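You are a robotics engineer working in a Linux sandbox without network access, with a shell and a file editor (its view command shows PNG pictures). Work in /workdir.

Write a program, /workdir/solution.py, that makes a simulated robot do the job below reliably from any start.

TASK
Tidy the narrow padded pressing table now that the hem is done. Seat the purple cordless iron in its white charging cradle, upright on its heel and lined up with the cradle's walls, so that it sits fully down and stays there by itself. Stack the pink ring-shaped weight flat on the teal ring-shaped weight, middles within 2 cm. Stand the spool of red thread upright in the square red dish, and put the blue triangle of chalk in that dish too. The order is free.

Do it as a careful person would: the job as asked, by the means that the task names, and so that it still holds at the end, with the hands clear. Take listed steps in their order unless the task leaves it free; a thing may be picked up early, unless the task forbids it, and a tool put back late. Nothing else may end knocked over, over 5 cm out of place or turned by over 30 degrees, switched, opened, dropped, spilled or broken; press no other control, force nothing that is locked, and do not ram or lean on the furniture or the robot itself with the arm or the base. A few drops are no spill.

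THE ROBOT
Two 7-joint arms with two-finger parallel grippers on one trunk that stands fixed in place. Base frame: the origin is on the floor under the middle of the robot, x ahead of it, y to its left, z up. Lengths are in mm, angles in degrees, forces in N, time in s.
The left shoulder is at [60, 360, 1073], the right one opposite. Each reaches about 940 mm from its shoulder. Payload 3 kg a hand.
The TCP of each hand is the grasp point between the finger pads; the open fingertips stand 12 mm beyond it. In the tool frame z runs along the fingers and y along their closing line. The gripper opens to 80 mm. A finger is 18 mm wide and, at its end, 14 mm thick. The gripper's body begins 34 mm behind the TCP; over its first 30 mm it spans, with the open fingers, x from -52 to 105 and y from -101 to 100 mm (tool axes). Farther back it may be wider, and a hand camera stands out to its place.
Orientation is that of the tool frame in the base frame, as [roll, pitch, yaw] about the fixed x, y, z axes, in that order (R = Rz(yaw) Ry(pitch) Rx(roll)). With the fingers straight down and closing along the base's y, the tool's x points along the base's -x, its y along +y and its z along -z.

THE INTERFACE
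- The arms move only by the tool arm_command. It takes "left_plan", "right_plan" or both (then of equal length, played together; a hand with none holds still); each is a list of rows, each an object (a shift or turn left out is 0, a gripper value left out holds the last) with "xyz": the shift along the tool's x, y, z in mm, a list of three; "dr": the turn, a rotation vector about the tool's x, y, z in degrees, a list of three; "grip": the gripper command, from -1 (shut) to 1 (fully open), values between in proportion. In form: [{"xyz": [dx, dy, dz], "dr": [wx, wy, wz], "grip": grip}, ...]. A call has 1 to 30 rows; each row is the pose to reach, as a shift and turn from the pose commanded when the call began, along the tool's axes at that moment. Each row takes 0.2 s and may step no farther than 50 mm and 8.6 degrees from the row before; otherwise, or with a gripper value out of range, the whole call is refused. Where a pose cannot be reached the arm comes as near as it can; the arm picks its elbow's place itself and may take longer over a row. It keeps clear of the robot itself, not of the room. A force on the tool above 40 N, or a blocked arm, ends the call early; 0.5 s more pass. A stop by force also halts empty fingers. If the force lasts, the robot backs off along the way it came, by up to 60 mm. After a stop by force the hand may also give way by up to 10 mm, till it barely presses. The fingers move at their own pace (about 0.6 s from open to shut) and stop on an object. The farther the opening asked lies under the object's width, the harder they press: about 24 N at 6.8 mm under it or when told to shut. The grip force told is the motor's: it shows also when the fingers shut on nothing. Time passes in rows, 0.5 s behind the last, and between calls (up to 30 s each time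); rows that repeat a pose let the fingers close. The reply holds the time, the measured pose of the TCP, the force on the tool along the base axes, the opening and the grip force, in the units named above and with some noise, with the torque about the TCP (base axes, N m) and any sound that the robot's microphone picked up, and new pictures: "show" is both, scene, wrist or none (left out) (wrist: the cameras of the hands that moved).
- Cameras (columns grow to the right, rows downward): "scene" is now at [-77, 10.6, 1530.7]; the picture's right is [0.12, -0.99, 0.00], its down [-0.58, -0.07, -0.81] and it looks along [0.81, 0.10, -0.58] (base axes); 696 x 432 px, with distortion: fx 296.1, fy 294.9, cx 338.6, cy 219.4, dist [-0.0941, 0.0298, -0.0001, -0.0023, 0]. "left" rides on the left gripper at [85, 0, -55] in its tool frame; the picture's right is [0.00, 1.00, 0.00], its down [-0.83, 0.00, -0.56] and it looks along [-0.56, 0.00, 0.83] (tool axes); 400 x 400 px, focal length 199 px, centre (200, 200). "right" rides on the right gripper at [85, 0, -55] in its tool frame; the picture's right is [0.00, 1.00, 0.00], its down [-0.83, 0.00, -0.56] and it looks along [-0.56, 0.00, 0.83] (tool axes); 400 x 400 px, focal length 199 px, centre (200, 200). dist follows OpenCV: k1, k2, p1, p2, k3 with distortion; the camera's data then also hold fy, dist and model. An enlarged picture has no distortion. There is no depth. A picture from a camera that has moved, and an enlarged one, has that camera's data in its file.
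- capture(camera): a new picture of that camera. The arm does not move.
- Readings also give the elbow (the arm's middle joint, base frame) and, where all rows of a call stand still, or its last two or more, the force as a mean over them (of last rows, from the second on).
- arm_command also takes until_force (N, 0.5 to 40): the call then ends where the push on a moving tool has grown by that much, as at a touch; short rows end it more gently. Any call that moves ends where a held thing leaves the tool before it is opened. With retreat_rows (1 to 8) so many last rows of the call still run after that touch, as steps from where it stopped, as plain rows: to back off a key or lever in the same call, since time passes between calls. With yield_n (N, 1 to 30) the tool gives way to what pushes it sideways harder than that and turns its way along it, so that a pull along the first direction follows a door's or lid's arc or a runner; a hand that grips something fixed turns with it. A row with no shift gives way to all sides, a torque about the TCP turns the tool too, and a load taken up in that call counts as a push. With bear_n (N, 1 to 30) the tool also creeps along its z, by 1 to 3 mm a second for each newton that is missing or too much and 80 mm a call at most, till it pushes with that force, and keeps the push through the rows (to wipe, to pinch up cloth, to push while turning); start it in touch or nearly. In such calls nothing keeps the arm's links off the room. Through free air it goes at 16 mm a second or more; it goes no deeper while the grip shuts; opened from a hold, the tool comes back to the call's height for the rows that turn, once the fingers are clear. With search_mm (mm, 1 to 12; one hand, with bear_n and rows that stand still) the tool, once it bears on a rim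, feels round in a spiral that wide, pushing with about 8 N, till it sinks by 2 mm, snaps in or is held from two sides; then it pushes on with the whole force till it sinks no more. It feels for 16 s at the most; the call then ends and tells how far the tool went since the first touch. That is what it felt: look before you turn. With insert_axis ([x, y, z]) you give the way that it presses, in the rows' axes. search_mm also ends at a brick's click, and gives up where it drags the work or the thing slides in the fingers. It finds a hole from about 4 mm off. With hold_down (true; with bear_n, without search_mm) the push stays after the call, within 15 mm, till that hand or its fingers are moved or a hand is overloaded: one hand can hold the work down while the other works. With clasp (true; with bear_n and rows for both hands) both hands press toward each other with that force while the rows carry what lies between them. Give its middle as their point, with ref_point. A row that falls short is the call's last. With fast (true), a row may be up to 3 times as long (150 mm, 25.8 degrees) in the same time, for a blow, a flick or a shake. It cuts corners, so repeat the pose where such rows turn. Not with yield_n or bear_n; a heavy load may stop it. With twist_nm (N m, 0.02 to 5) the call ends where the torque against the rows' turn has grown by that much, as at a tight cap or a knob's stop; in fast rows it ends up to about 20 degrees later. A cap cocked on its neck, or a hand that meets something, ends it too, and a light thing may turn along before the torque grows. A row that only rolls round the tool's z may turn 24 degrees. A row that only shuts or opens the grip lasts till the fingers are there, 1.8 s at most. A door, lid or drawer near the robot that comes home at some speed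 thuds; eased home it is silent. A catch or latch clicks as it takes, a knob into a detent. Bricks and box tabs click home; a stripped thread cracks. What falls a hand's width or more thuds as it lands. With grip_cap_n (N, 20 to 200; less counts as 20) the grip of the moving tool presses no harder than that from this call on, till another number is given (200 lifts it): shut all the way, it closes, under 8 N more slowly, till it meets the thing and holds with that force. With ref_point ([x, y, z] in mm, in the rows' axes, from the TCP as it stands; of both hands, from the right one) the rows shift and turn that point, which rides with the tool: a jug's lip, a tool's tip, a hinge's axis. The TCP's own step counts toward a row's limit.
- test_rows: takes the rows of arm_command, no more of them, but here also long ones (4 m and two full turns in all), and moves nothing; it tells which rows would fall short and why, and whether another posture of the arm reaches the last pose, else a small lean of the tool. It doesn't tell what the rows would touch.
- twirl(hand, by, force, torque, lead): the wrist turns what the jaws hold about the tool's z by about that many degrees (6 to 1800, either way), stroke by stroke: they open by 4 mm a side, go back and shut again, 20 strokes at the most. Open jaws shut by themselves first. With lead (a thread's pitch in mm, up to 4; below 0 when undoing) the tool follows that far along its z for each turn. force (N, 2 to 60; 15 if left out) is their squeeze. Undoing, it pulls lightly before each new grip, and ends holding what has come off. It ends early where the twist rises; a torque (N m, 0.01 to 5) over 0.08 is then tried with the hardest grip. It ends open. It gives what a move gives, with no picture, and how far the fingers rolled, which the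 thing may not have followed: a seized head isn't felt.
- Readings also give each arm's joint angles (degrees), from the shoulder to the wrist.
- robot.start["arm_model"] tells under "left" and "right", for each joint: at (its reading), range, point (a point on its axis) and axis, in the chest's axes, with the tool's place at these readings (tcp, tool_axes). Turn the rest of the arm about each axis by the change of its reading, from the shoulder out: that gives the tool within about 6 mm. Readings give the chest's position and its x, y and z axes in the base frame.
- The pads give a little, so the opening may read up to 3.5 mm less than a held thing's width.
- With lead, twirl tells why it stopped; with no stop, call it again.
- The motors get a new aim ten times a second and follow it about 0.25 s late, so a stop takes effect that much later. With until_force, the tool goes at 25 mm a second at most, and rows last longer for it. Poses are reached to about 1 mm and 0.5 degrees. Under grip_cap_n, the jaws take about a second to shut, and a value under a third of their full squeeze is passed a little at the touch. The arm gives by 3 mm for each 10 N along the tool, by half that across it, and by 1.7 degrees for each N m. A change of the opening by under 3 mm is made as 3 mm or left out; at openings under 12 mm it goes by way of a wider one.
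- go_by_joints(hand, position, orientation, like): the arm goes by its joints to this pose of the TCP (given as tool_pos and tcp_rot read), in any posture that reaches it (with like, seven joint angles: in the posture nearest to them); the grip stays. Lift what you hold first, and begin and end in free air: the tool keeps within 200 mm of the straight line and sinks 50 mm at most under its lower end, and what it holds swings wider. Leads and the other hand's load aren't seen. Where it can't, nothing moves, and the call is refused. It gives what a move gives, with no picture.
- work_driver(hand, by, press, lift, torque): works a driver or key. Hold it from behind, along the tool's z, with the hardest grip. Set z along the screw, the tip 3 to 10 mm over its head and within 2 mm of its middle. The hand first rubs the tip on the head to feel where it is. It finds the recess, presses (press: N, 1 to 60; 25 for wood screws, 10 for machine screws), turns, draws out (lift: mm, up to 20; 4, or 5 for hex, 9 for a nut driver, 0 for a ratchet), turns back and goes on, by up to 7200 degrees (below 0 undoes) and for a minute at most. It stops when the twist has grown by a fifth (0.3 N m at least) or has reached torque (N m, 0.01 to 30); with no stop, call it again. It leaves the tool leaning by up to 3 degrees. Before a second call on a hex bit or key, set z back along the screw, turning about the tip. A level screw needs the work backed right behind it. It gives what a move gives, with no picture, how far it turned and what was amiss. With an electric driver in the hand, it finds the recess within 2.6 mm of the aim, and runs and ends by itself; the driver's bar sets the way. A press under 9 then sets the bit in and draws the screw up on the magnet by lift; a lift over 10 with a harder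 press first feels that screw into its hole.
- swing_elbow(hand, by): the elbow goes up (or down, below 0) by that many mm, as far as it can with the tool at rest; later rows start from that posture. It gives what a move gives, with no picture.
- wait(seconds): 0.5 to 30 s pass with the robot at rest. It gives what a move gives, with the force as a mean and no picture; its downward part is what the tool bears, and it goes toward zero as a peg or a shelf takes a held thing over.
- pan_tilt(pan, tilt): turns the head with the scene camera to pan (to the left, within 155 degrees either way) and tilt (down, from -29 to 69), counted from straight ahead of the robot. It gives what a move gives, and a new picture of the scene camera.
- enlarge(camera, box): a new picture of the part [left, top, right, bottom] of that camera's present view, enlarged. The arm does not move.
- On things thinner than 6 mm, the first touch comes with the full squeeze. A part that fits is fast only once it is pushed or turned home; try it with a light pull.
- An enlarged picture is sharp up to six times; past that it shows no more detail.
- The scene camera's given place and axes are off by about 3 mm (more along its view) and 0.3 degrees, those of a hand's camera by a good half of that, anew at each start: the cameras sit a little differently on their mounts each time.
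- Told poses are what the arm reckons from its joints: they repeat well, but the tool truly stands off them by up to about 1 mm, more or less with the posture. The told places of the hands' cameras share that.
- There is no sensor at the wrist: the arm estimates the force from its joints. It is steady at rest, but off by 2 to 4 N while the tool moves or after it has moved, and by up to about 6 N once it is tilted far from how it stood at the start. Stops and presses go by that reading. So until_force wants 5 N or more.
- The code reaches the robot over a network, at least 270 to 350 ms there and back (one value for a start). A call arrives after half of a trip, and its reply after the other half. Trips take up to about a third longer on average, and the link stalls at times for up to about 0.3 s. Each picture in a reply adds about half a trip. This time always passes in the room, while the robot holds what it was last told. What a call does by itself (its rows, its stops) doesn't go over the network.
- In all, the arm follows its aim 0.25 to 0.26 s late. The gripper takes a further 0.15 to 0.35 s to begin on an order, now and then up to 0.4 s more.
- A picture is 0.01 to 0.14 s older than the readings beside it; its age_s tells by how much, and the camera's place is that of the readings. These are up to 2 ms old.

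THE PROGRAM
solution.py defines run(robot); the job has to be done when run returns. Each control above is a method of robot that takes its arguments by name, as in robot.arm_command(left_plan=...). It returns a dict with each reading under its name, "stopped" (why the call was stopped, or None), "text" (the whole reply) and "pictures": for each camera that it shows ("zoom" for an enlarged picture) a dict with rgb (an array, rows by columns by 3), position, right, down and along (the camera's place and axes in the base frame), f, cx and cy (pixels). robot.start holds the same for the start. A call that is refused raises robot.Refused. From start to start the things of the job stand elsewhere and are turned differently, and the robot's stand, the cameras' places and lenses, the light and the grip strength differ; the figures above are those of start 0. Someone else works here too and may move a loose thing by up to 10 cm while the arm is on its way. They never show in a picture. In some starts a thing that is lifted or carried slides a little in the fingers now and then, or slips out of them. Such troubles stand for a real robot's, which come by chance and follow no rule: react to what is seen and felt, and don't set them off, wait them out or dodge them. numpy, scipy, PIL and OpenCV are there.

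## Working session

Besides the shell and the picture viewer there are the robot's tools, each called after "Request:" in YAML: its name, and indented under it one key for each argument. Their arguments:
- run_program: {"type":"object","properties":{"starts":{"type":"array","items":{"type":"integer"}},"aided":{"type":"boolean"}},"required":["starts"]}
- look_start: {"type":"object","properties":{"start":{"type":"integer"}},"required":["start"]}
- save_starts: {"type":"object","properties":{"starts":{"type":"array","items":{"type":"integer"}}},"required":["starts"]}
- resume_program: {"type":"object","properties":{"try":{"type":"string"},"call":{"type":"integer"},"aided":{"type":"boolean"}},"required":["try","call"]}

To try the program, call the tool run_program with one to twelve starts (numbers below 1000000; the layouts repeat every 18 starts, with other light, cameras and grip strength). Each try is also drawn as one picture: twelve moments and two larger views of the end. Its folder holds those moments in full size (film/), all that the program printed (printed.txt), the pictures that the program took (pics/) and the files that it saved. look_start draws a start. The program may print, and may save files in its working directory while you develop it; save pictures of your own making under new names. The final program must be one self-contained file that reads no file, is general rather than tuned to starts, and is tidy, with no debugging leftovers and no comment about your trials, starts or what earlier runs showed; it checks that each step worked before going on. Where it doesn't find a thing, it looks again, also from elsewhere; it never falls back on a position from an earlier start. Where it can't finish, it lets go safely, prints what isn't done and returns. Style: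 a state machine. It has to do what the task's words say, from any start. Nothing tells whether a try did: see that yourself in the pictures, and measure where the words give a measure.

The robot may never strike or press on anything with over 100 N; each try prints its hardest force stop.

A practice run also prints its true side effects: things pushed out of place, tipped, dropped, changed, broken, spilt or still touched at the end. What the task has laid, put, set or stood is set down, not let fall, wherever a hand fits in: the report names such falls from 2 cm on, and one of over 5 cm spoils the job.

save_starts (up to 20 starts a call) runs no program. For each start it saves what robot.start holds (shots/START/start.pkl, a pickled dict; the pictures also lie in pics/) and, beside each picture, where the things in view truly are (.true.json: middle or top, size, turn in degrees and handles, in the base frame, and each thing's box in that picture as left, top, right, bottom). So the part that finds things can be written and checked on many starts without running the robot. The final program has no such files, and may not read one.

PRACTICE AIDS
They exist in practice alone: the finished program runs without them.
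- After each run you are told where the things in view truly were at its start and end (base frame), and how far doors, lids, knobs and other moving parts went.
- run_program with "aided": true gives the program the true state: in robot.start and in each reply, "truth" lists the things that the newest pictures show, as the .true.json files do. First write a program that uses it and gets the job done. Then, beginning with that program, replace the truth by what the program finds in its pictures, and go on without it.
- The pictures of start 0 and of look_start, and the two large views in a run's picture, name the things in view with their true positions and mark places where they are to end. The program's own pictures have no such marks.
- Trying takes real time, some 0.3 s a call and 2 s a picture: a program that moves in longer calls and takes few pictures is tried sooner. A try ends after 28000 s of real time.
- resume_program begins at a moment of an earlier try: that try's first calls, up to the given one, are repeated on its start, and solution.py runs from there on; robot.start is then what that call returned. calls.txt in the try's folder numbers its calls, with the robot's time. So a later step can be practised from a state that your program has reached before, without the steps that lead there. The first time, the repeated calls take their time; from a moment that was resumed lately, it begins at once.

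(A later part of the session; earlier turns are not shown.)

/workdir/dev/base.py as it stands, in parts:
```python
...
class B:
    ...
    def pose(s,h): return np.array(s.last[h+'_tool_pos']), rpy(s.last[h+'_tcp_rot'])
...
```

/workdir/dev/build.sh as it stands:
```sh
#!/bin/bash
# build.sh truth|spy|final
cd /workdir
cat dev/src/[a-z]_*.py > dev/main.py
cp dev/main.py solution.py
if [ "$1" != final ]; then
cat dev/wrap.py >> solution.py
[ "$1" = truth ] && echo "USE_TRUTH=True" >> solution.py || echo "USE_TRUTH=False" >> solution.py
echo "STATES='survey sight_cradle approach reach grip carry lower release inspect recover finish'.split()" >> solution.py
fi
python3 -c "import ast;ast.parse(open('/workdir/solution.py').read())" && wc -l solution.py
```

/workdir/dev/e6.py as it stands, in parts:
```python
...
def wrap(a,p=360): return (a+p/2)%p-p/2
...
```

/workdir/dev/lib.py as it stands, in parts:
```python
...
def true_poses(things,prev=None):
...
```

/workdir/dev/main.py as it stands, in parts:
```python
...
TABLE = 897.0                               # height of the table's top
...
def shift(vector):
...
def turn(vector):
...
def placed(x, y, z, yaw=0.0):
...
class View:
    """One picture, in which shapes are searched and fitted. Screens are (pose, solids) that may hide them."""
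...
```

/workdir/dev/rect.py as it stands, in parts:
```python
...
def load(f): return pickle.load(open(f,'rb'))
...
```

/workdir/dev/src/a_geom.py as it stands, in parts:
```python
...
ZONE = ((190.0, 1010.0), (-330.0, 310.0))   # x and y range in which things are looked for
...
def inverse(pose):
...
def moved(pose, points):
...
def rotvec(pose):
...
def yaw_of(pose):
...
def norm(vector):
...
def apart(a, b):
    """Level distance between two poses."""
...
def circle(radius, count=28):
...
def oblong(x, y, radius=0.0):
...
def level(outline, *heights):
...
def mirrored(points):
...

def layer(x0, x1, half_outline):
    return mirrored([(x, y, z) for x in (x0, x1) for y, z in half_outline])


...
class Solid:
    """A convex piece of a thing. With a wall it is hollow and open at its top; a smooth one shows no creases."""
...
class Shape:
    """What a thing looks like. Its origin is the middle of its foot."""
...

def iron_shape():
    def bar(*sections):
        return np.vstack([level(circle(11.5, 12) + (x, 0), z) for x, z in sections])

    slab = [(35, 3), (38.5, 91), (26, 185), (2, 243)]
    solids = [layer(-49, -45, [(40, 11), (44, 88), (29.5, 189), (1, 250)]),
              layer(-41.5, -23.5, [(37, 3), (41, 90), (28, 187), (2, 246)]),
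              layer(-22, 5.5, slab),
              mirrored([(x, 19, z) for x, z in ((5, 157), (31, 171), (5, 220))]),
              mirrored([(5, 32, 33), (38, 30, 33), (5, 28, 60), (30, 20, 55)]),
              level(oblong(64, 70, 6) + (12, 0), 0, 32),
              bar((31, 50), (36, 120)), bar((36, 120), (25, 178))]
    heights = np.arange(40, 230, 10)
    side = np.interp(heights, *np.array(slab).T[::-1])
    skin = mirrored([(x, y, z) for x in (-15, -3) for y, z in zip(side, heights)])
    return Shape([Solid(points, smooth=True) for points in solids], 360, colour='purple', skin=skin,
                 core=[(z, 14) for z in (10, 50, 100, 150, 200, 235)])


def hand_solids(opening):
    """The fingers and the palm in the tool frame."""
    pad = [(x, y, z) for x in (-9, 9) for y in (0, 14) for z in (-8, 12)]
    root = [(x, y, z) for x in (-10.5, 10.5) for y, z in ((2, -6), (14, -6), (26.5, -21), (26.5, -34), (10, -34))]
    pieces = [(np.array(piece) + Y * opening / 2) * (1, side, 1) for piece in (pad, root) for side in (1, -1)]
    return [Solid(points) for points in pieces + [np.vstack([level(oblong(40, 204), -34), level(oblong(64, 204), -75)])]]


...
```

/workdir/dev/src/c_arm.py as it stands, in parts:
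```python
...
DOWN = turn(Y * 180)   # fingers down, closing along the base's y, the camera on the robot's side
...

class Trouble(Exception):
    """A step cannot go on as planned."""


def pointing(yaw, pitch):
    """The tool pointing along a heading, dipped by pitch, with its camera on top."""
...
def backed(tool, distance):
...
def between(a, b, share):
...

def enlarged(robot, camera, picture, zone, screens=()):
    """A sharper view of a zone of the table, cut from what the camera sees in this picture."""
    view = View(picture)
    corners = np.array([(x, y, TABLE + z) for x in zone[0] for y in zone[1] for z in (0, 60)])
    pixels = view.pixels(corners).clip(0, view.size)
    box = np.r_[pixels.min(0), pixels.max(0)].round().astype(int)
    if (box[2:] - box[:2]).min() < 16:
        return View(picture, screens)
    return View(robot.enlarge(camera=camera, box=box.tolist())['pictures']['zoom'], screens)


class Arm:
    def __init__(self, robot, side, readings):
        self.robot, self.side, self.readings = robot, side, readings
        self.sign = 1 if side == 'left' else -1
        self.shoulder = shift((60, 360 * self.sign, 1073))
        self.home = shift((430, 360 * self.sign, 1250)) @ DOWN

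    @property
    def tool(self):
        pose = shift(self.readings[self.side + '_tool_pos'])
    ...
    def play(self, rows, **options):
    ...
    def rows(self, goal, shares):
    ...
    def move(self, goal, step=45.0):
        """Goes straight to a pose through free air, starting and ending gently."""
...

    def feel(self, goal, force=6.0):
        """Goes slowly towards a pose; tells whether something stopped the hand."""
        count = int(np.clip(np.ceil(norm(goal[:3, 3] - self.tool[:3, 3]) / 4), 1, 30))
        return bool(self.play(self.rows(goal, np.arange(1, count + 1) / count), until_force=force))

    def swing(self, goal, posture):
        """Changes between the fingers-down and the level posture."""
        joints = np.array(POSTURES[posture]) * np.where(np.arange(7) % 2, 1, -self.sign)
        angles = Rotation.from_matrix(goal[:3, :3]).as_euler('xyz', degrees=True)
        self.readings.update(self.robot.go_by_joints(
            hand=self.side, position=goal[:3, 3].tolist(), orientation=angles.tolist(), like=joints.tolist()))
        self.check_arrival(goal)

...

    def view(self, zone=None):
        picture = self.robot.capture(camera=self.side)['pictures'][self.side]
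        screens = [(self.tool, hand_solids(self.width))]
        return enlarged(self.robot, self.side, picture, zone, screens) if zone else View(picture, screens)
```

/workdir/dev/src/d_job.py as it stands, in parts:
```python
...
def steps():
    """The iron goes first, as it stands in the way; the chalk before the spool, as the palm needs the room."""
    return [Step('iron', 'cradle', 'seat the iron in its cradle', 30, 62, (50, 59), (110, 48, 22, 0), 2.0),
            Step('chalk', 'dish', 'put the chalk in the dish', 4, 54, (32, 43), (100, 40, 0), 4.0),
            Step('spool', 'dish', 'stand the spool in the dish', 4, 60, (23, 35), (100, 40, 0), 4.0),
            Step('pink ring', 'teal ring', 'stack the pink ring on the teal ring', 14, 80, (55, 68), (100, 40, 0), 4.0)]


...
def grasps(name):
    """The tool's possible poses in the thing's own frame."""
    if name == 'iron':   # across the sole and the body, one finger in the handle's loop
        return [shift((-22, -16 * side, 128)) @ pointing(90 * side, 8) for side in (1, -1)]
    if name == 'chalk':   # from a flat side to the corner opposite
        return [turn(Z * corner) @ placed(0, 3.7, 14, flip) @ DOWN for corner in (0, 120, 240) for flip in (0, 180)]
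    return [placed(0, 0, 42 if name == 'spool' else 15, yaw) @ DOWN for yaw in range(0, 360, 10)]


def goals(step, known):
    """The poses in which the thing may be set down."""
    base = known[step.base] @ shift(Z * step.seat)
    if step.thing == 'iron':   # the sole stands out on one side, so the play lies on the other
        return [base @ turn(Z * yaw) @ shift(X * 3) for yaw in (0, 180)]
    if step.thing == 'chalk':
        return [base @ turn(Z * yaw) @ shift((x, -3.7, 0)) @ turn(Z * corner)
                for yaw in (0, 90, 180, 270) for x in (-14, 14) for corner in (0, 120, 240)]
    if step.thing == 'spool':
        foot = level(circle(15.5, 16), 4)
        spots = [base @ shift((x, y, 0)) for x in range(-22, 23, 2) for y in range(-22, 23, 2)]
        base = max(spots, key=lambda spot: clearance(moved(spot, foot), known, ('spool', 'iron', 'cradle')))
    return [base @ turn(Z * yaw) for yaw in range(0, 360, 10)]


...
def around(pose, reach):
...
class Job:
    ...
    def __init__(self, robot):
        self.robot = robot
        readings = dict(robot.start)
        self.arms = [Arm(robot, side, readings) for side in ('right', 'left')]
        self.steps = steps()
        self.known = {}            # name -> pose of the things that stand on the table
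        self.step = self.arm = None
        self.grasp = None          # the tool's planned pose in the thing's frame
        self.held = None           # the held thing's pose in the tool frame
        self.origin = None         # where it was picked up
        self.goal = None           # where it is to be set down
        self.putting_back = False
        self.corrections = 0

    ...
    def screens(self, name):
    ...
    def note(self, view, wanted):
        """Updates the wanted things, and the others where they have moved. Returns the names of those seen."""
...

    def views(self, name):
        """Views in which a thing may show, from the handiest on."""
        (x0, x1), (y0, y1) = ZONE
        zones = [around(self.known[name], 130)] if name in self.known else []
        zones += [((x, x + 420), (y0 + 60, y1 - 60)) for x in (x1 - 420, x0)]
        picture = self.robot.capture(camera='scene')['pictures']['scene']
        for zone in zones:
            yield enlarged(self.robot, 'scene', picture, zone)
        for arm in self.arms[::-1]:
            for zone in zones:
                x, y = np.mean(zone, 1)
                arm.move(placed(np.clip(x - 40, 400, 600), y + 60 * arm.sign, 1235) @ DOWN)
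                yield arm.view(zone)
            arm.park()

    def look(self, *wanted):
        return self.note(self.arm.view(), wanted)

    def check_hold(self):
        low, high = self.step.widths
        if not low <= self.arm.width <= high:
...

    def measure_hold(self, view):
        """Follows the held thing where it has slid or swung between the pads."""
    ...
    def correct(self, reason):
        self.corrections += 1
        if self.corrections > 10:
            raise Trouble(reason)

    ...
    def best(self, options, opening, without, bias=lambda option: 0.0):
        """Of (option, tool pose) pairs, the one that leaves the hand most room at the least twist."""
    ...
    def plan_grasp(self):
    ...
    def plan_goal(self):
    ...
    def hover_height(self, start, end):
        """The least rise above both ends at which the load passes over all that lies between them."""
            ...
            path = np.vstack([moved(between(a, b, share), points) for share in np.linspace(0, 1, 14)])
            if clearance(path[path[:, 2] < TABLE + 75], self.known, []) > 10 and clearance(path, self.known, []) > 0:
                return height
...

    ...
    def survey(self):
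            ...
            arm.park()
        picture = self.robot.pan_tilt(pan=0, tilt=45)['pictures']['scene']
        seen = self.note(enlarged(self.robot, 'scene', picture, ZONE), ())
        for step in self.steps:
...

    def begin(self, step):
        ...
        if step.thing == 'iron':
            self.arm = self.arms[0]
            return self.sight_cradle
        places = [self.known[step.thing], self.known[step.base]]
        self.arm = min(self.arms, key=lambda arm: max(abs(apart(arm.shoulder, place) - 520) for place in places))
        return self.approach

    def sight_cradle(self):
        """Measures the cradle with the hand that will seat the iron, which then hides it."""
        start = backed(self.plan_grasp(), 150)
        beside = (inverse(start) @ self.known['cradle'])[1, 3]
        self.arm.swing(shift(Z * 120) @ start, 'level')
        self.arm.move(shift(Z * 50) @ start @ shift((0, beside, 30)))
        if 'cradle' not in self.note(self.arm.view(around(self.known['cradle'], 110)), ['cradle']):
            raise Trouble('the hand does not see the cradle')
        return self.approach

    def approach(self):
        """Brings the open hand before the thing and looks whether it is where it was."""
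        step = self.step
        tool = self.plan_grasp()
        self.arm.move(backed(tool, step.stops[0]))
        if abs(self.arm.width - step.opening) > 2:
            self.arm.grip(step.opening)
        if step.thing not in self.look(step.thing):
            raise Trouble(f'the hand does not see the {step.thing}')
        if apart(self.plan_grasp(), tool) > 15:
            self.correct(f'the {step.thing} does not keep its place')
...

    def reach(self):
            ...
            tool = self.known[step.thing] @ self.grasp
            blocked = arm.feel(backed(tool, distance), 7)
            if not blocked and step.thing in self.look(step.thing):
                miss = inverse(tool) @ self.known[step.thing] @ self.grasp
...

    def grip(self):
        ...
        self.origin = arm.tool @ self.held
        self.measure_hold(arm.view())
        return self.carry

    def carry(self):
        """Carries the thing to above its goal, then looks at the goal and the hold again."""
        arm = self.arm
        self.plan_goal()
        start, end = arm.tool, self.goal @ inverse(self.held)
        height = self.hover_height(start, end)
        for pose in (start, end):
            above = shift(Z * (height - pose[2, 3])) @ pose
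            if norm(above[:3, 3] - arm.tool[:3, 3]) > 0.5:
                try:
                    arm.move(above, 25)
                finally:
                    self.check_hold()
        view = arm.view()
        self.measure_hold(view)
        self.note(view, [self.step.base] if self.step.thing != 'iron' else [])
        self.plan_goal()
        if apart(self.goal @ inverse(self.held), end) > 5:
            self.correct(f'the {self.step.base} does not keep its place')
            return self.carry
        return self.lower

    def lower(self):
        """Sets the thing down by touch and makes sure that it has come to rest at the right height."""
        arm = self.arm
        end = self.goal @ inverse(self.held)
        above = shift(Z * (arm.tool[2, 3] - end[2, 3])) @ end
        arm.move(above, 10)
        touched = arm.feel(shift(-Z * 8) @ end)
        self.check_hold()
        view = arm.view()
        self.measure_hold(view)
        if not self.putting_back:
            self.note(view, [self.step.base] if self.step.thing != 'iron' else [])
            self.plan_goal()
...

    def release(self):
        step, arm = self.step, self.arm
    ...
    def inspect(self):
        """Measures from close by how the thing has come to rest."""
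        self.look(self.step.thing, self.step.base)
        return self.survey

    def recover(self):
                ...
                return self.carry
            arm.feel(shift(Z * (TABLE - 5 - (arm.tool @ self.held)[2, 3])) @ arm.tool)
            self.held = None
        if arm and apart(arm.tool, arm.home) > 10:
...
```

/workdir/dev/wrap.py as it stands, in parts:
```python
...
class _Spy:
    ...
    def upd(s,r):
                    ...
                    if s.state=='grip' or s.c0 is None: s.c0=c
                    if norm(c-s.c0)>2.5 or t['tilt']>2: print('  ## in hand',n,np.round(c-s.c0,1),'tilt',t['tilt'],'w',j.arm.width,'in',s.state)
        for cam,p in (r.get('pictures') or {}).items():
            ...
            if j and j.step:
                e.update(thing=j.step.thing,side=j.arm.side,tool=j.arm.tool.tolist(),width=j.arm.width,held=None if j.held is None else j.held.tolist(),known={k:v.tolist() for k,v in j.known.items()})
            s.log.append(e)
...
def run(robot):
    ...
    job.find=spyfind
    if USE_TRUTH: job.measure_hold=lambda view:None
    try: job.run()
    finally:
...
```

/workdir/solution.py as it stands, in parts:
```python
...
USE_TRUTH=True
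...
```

View /tmp/m2.png

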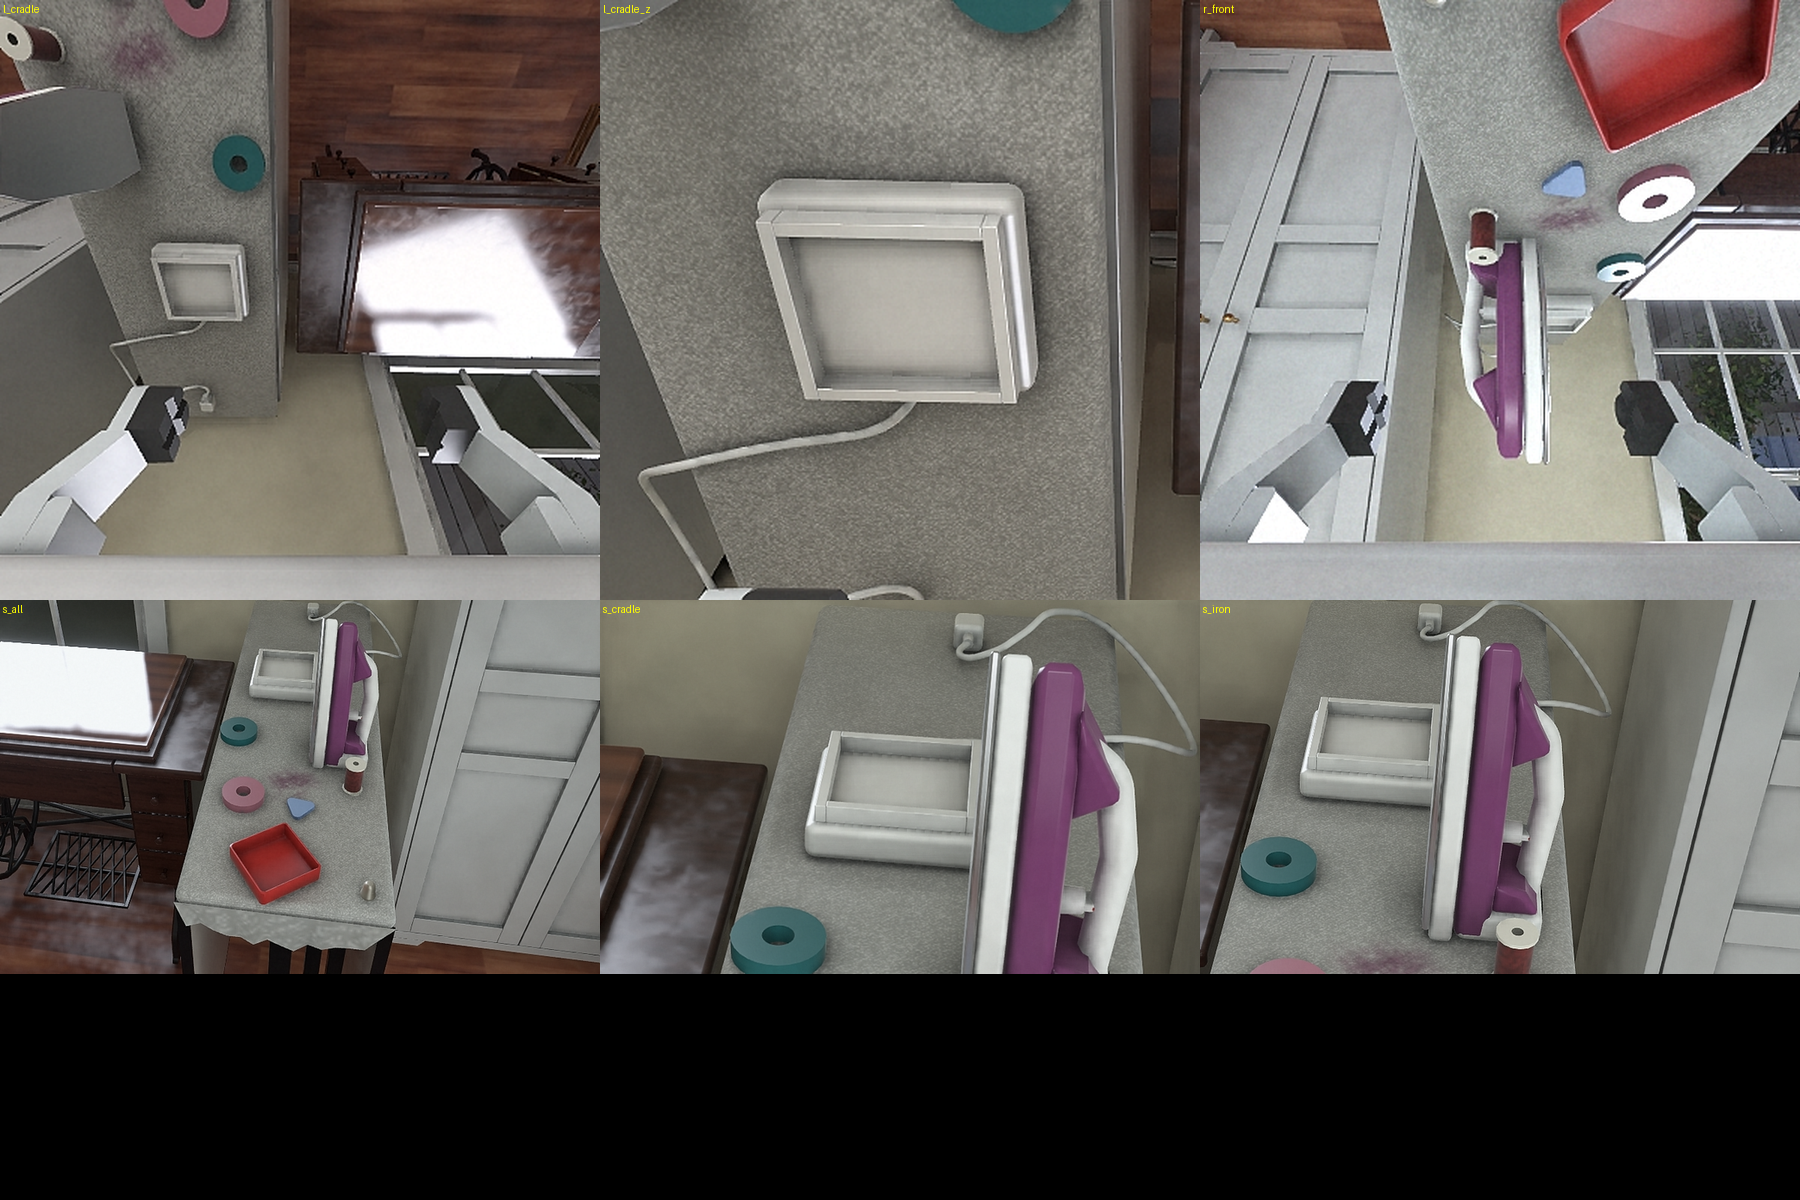

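```bash
cd /workdir; rm /tmp/m.png /tmp/m2.png; cat dev/pk.py; python3 -c "
import pickle
p=pickle.load(open('runs/008_start0/i_near_z.pkl','rb')); print(p.keys())"
```

```text
import sys,pickle
from PIL import Image, ImageDraw
out,cols,size,D=sys.argv[1],int(sys.argv[2]),int(sys.argv[3]),sys.argv[4]
ims=[]
for n in sys.argv[5:]:
    i=Image.fromarray(pickle.load(open(f'{D}/{n}.pkl','rb'))['pic']['rgb']); i=i.resize((size,int(i.height*size/i.width)),Image.LANCZOS); ImageDraw.Draw(i).text((3,3),n,fill=(255,255,0)); ims.append(i)
h=max(i.height for i in ims); W=Image.new('RGB',(size*cols,h*((len(ims)+cols-1)//cols)))
for k,i in enumerate(ims): W.paste(i,((k%cols)*size,(k//cols)*h))
W.save(out)
dict_keys(['pic', 'truth', 'read'])
```

```bash
cd /workdir; python3 dev/pk.py /tmp/m.png 4 480 runs/008_start0 i_near_z i_near2_z i_near3_z i_near4_z i_sole_z i_sole2_z i_handle_z i_handle3_z
```

```text
(no output)
```

View /tmp/m.png

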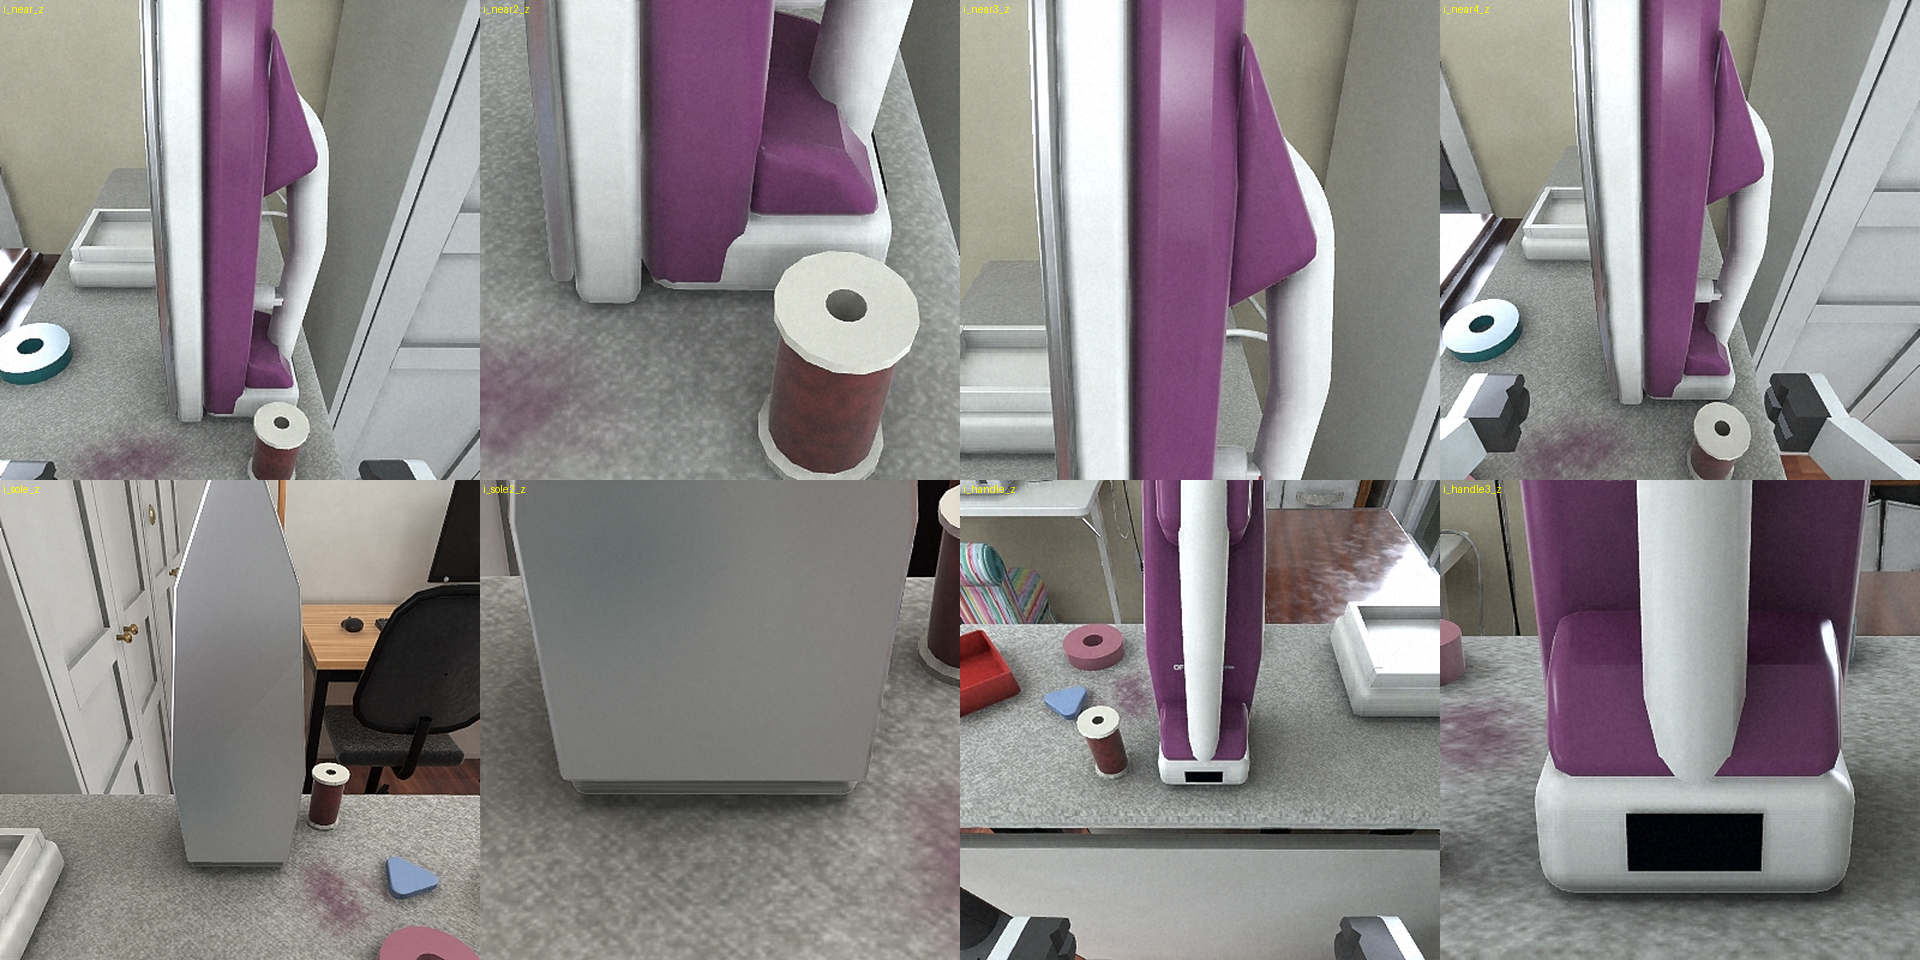

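```bash
cd /workdir; cat /tmp/t3.py | head -30; cat > /tmp/t4.py <<'E'
exec(open('/workdir/dev/lib.py').read())
exec(open('/workdir/dev/src/c_arm.py').read())
import importlib; sys.path.insert(0,'/workdir/dev'); from kin import Kin
np.set_printoptions(suppress=True,linewidth=200,precision=0)
for s in range(18):
    st=pickle.load(open(f'shots/{s}/start.pkl','rb')); T=true_poses((lambda j:j['things'] if isinstance(j,dict) else j)(json.load(open(glob.glob(f'shots/{s}/pics/*scene.true.json')[0]))))
    K=Kin(st,'left'); c=T['cradle'][:3,3]
    post=placed(min(c[0]-80,720),c[1]+235,TABLE+230,-85)@turn(Y*-28)@DOWN
    home=shift((430,360,1250))@DOWN; q=K.at.copy()
    for a,b in ((shift(st['left_tool_pos'])@DOWN,home),(home,post)):
        for f in np.linspace(0,1,12):
            P=between(a,b,f); q,e=K.ik(P[:3,3],P[:3,:3],q)
    print(s,c,T['iron'][:3,3],q,'%.1f'%e, np.minimum(q-K.rng[:,0],K.rng[:,1]-q).min().round())
E
python3 /tmp/t4.py
```

```text
exec(open('/workdir/dev/lib.py').read())
for f in ('c_arm','d_job'): exec(open(f'/workdir/dev/src/{f}.py').read())
class R: pass
for s in range(18):
    T={}
    for f in sorted(glob.glob(f'shots/{s}/pics/*.true.json')):
        th=json.load(open(f))['things']; t=true_poses(th)
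        if sum(x['name']=='pattern weight' for x in th)<2: t.pop('pink ring',None)
        T.update(t)
    r=R(); r.start=pickle.load(open(f'shots/{s}/start.pkl','rb')); j=Job(r); j.known=T; out=[]; t0=time.time()
    for st in j.steps:
        j.begin(st); a=j.arm
        def setp(P): a.readings[a.side+'_tool_pos']=P[:3,3]; a.readings[a.side+'_tcp_rot']=Rotation.from_matrix(P[:3,:3]).as_euler('xyz',degrees=True)
        setp(a.home)
        g=j.plan_grasp(); c1=clearance(moved(g,hand_points(st.opening)),T,[st.thing]); setp(g); a.readings[a.side+'_gripper_width']=np.mean(st.widths)
        j.held=inverse(j.grasp); T.pop(st.thing); j.plan_goal(); e=j.goal@j.grasp; c2=clearance(moved(e,hand_points(a.width+7)),T,[]); h=j.hover_height(g,e)
        out.append('%s %s y%4.0f c%2.0f y%4.0f c%2.0f h%2.0f'%(st.thing[:2],a.side[0],heading(-g[:3,0]),c1,heading(-e[:3,0]),c2,h-g[2,3])); T[st.thing]=j.goal; j.held=None
        assert is_done(st,T)
    print(s,' | '.join(out),'%.1fs'%(time.time()-t0))
0 [879.  32. 897.] [677. -66. 897.] [  9.  18.  -9.  90.  32.  73. -95.] 0.0 81.0
1 [785.  94. 897.] [592. -23. 897.] [   6.   15.  -13.   93.   33.   75. -101.] 0.0 81.0
2 [775. -73. 897.] [ 566. -158.  897.] [ 25.  15. -16.  95.  34.  67. -88.] 0.0 79.0
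3 [791.  19. 897.] [594. -89. 897.] [  8.  16.  -7.  93.  32.  71. -94.] 0.0 81.0
4 [742.  31. 897.] [539. -66. 897.] [ 18.   7. -18. 104.  32.  69. -96.] 0.0 70.0
5 [799. 110. 897.] [606.  -5. 897.] [   1.   18.   -9.   88.   32.   77. -101.] 0.0 81.0
6 [746.  91. 897.] [551. -21. 897.] [  11.    8.  -17.  102.   32.   73. -101.] 0.0 72.0
7 [740.  35. 897.] [546. -78. 897.] [ 18.   7. -18. 105.  32.  69. -97.] 0.0 69.0
8 [772.  89. 897.] [577. -24. 897.] [  10.   13.  -17.   96.   33.   75. -101.] 0.0 78.0
9 [797.  81. 897.] [605. -37. 897.] [  7.  18. -12.  90.  33.  76. -99.] 0.0 81.0
10 [779. 102. 897.] [588. -18. 897.] [   8.   15.  -16.   94.   33.   76. -102.] 0.0 80.0
11 [732. 117. 897.] [545.  -9. 897.] [  11.    6.  -19.  105.   32.   74. -104.] 0.0 69.0
12 [758.  10. 897.] [550. -78. 897.] [ 19.  10. -17. 101.  33.  69. -95.] 0.0 73.0
13 [772. -43. 897.] [ 565. -133.  897.] [ 21.  14. -14.  97.  33.  68. -90.] 0.0 77.0
14 [776.   4. 897.] [571. -88. 897.] [ 11.  13.  -8.  96.  32.  69. -93.] 0.0 78.0
15 [874.   8. 897.] [672. -93. 897.] [ 16.  18. -16.  90.  35.  73. -94.] 0.0 81.0
16 [762. 114. 897.] [570.  -3. 897.] [   6.   12.  -14.   98.   32.   75. -103.] 0.0 76.0
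17 [816.  33. 897.] [621. -80. 897.] [  9.  18.  -9.  90.  32.  73. -95.] 0.0 81.0
```

```bash
cd /workdir; cp -r dev/src dev/src_v1; python3 - <<'E'
import re
p='dev/src/a_geom.py'; s=open(p).read()
s=s.replace('''def layer(x0, x1, half_outline):
    return mirrored([(x, y, z) for x in (x0, x1) for y, z in half_outline])
''','''def bevelled(outline, bottom, top, bevel):
    """A level plate with its lower and upper edges cut back."""
    middle = outline.mean(0)
    inner = outline - bevel * (outline - middle) / np.linalg.norm(outline - middle, axis=1)[:, None]
    return np.vstack([level(outline, bottom + bevel, top - bevel), level(inner, bottom, top)])


def layer(x0, x1, bevel, half_outline):
    """An upright plate that is the same on both sides of y = 0."""
    outline = np.array(half_outline + [(-y, z) for y, z in half_outline], float)
    inner = outline - bevel * np.column_stack([np.sign(outline[:, 0]) * (np.abs(outline[:, 0]) > 5),
                                               (outline[:, 1] > 200) * 1.5 - (outline[:, 1] < 20)])
    return np.vstack([level(outline, x0 + bevel, x1 - bevel), level(inner, x0, x1)])[:, [2, 0, 1]]
''')
a=s.index('def iron_shape'); b=s.index('def hand_solids')
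s=s[:a]+'''def iron_shape():
    """Upright on its heel; x runs from the sole to the handle."""
    body = [(35, 5), (39.2, 89), (25.8, 189), (1, 239)]
    handle = [level(circle(11, 12) + (x, 0), z) for x, z in ((31.5, 50), (37, 116), (33, 157), (20, 187))]
    solids = [layer(-49, -44, 0, [(39, 11), (43, 86), (28, 186), (1, 248)]),
              layer(-44, -25, 2, [(37.2, 1), (42, 89), (29, 186.5), (1, 245.5)]),
              layer(-21, 4.5, 3, body),
              mirrored([(5, 18, 154), (29.2, 18.5, 169), (27, 16, 178), (3, 9.5, 222.5)]),
              mirrored([(3, 32.5, 33), (37.5, 32, 33), (3, 26, 62), (30, 20, 52)]),
              bevelled(oblong(65, 70, 6) + (10.5, 0), 1, 30, 4)]
    solids += [np.vstack(pair) for pair in zip(handle, handle[1:])]
    heights = np.arange(40, 230, 10)
    side = np.interp(heights, *np.array(body).T[::-1])
    skin = mirrored([(x, y, z) for x in (-15, -3) for y, z in zip(side, heights)])
    return Shape([Solid(points, smooth=True) for points in solids], 360, colour='purple', skin=skin,
                 core=[(z, 14) for z in (10, 50, 100, 150, 200, 235)])


'''+s[b:]
open(p,'w').write(s)

p='dev/src/c_arm.py'; s=open(p).read()
a=s.index('def enlarged'); b=s.index('class Arm')
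s=s[:a]+'''def corners(zone, height=60):
    return np.array([(x, y, TABLE + z) for x in zone[0] for y in zone[1] for z in (0, height)])


def zoomed(robot, camera, view, points):
    """A new, sharper picture of the part of this view that holds these points."""
    pixels = view.pixels(points).clip(0, view.size)
    box = np.r_[pixels.min(0), pixels.max(0)].round().astype(int)
    if (box[2:] - box[:2]).min() < 16:
        box = np.r_[0, 0, view.size]
    return robot.enlarge(camera=camera, box=box.tolist())['pictures']['zoom']


'''+s[b:]
s=s.replace('''        self.home = shift((430, 360 * self.sign, 1250)) @ DOWN
''','''        self.home = shift((430, 360 * self.sign, 1250)) @ DOWN
        self.first_view, self.first_tool = View(readings['pictures'][side]), self.tool
        self.camera_error = np.zeros(3)   # in the tool frame
''')
a=s.index('    def feel'); b=s.index('    def swing')
s=s[:a]+'''    def feel(self, goal, step):
        """Goes slowly towards a pose; tells whether something stopped the hand."""
        count = int(np.clip(np.ceil(norm(goal[:3, 3] - self.tool[:3, 3]) / step), 1, 30))
        return bool(self.play(self.rows(goal, np.arange(1, count + 1) / count), until_force=TOUCH))

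'''+s[b:]
a=s.index('    def view(')
s=s[:a]+'''    def view(self, points=None):
        """What the hand's camera sees now; enlarged to the given points, if any."""
        if points is None:
            picture = self.robot.capture(camera=self.side)['pictures'][self.side]
        else:
            picture = zoomed(self.robot, self.side, self.first_view, moved(self.first_tool @ inverse(self.tool), points))
        picture = dict(picture, position=picture['position'] - self.tool[:3, :3] @ self.camera_error)
        return View(picture, [(self.tool, hand_solids(self.width))])


'''
s=s.replace("\n\n\nclass Trouble","\nTOUCH = 6.5   # force that counts as a touch\n\n\nclass Trouble")
open(p,'w').write(s)

p='dev/src/d_job.py'; s=open(p).read()
s=s.replace("30, 62, (50, 59), (110, 48, 22, 0), 2.0)","30, 61, (50, 60), (110, 55, 25, 0), 2.0)")
s=s.replace("""# across the sole and the body, one finger in the handle's loop
        return [shift((-22, -16 * side, 128)) @ pointing(90 * side, 8) for side in (1, -1)]""","""# across the sole and the body, one finger hooked into the top of the handle's loop
        return [shift((-22.5, -9 * side, 143)) @ pointing(90 * side, 0) for side in (1, -1)]""")
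s=s.replace("shift(X * 3) for yaw","shift(X * 3.5) for yaw")
s=s.replace("        self.step = self.arm = None\n","        self.step = self.arm = None\n        self.watcher = None        # the arm whose camera watches the work\n")
s=s.replace("""        picture = self.robot.capture(camera='scene')['pictures']['scene']
        for zone in zones:
            yield enlarged(self.robot, 'scene', picture, zone)""","""        for zone in zones:
            yield self.scene_view(zone)""")
s=s.replace("yield arm.view(zone)","yield arm.view(corners(zone))")
s=s.replace("""    def views(self, name):""","""    def scene_view(self, zone):
        return View(zoomed(self.robot, 'scene', self.overview, corners(zone)))

    def views(self, name):""")
s=s.replace("""        picture = self.robot.pan_tilt(pan=0, tilt=45)['pictures']['scene']
        seen = self.note(enlarged(self.robot, 'scene', picture, ZONE), ())""","""        self.overview = self.overview or View(self.robot.pan_tilt(pan=0, tilt=45)['pictures']['scene'])
        seen = self.note(self.scene_view(ZONE), ())""")
s=s.replace("        self.known = {}   ","        self.overview = None       # what the head sees when it is turned to the table\n        self.known = {}   ")
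a=s.index('    def look('); b=s.index('    def check_hold')
s=s[:a]+'''    def work_view(self):
        """The watcher's view of the work."""
        if self.watcher is self.arm:
            return self.arm.view()
        iron = self.known['iron'] if self.held is None else self.arm.tool @ self.held
        view = self.watcher.view(np.vstack([corners(around(iron, 80), 300), corners(around(self.known['cradle'], 90))]))
        view.screens.append((self.arm.tool, hand_solids(self.arm.width)))
        return view

    def watch(self):
        """Checks the hold, and plans the goal anew from what is seen of the held thing and its base."""
        self.check_hold()
        view = self.work_view()
        self.measure_hold(view)
        self.note(view, [self.step.base])
        self.plan_goal()

'''+s[b:]
s=s.replace("            self.arm = self.arms[0]\n","            self.arm, self.watcher = self.arms\n")
s=s.replace("for place in places))\n","for place in places))\n        self.watcher = self.arm\n")
a=s.index('    def sight_cradle'); b=s.index('    def approach')
s=s[:a]+'''    def sight_cradle(self):
        """The iron will fill the view of the hand that holds it, so the other hand watches from the side.

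        Both measure the cradle first, each across its own line of sight."""
        arm, watcher = self.arm, self.watcher
        x, y = self.known['cradle'][:2, 3]
        watcher.move(placed(min(x - 80, 720), y + 235, TABLE + 230, -85) @ turn(Y * -28) @ DOWN)
        start = backed(self.plan_grasp(), 150)
        beside = (inverse(start) @ self.known['cradle'])[1, 3]
        arm.swing(shift(Z * 120) @ start, 'level')
        arm.move(shift(Z * 50) @ start @ shift((0, beside, 30)))
        sights = []
        for hand in (arm, watcher):
            if 'cradle' not in self.note(hand.view(corners(around(self.known['cradle'], 110))), ['cradle']):
                raise Trouble(f'the {hand.side} hand does not see the cradle')
            sights.append(self.known['cradle'][1, 3])
        watcher.camera_error += watcher.tool[1, :3] * (sights[1] - sights[0])
        return self.approach

'''+s[b:]
s=s.replace("if step.thing not in self.look(step.thing):","if step.thing not in self.note(self.arm.view(), [step.thing]):")
s=s.replace("""blocked = arm.feel(backed(tool, distance), 7)
            if not blocked and step.thing in self.look(step.thing):""","""blocked = arm.feel(backed(tool, distance), 4)
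            if not blocked and step.thing in self.note(self.work_view(), [step.thing] if self.watcher is arm else []):""")
s=s.replace("        self.measure_hold(arm.view())\n        return self.carry","        self.watch()\n        return self.carry")
a=s.index('    def carry'); b=s.index('    def release')
s=s[:a]+'''    def carry(self):
        """Lifts the thing and takes it to above its goal, one short leg at a time."""
        arm = self.arm
        start, end = arm.tool, self.goal @ inverse(self.held)
        height = self.hover_height(start, end)
        lifted, above = (shift(Z * (height - pose[2, 3])) @ pose for pose in (start, end))
        rest = inverse(start) @ above
        if norm(rest[:3, 3]) < 3 and norm(rotvec(rest)) < 4:
            return self.lower
        self.correct(f'the {self.step.thing} does not get to its place')
        try:
            arm.move(lifted if height > start[2, 3] + 3 else between(start, above, 130 / max(130, apart(start, above))), 25)
        finally:
            self.check_hold()
        self.watch()
        return self.carry

    def lower(self):
        """Sets the thing down by touch and makes sure that it has come to rest where it should."""
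        arm = self.arm
        end = self.goal @ inverse(self.held)
        above = shift(Z * (arm.tool[2, 3] - end[2, 3])) @ end
        arm.move(above, 10)
        touched = arm.feel(shift(-Z * 8) @ end, 1.5)
        self.watch()
        miss = inverse(self.goal) @ arm.tool @ self.held
        if touched and abs(miss[2, 3]) < 5 and norm(miss[:2, 3]) < 7:
            return self.release
        arm.move(above, 15)
        self.correct(f'the {self.step.thing} does not go down in its place')
        self.watch()
        return self.carry

'''+s[b:]
s=s.replace("        self.look(self.step.thing, self.step.base)\n","        for arm in dict.fromkeys([self.watcher, self.arm]):\n            self.note(arm.view(), [self.step.thing, self.step.base])\n")
s=s.replace("@ arm.tool)\n            self.held = None","@ arm.tool, 2)\n            self.held = None")
s=s.replace("self.corrections > 10","self.corrections > 16").replace("self.known, []) > 10 and","self.known, []) > 15 and")
open(p,'w').write(s)

p='dev/wrap.py'; s=open(p).read()
s=s.replace("""    if USE_TRUTH: job.measure_hold=lambda view:None
""","""    def truehold(view):
        if job.step.thing!='iron': return
        t=spy.raw['iron']; tool=job.arm.tool; job.arm.view()
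        c=moved(inverse(tool),t['centre']); h=moved(inverse(tool),t['handles'][0]); best=None
        for sg in (1,-1):
            P=tool@turn(Y*sg*t['tilt'])@inverse(job.grasp); P[:3,:3]=Rotation.from_rotvec(tool[:3,1]*sg*t['tilt'],degrees=True).as_matrix()@placed(0,0,0,yaw_of(P))[:3,:3]
            P[:3,3]=t['centre']-P[:3,2]*125; e=norm(moved(P,[15,0,85])-t['handles'][0])
            if best is None or e<best[0]: best=e,P
        if t['tilt']>1 or norm((tool@job.held-best[1])[:3,3])>2.5: job.held=inverse(tool)@best[1]
    if USE_TRUTH: job.measure_hold=truehold
""").replace("print('  ## in hand',n,np.round(c-s.c0,1),'tilt',t['tilt'],'w',j.arm.width,'in',s.state)","""s.say('  ## in hand %s %s tilt %d w %.0f'%(n,np.round(c-s.c0),t['tilt'],j.arm.width))""").replace("    c0=None\n","""    c0=None; said=''
    def say(s,x):
        if x!=s.said: print(x,s.state,s.n)
        s.said=x
""").replace("e.update(thing=","e.update(arms={a.side:[a.tool.tolist(),a.width] for a in j.arms},thing=")
open(p,'w').write(s)
E
dev/build.sh truth
```

```text
1045 solution.py
```

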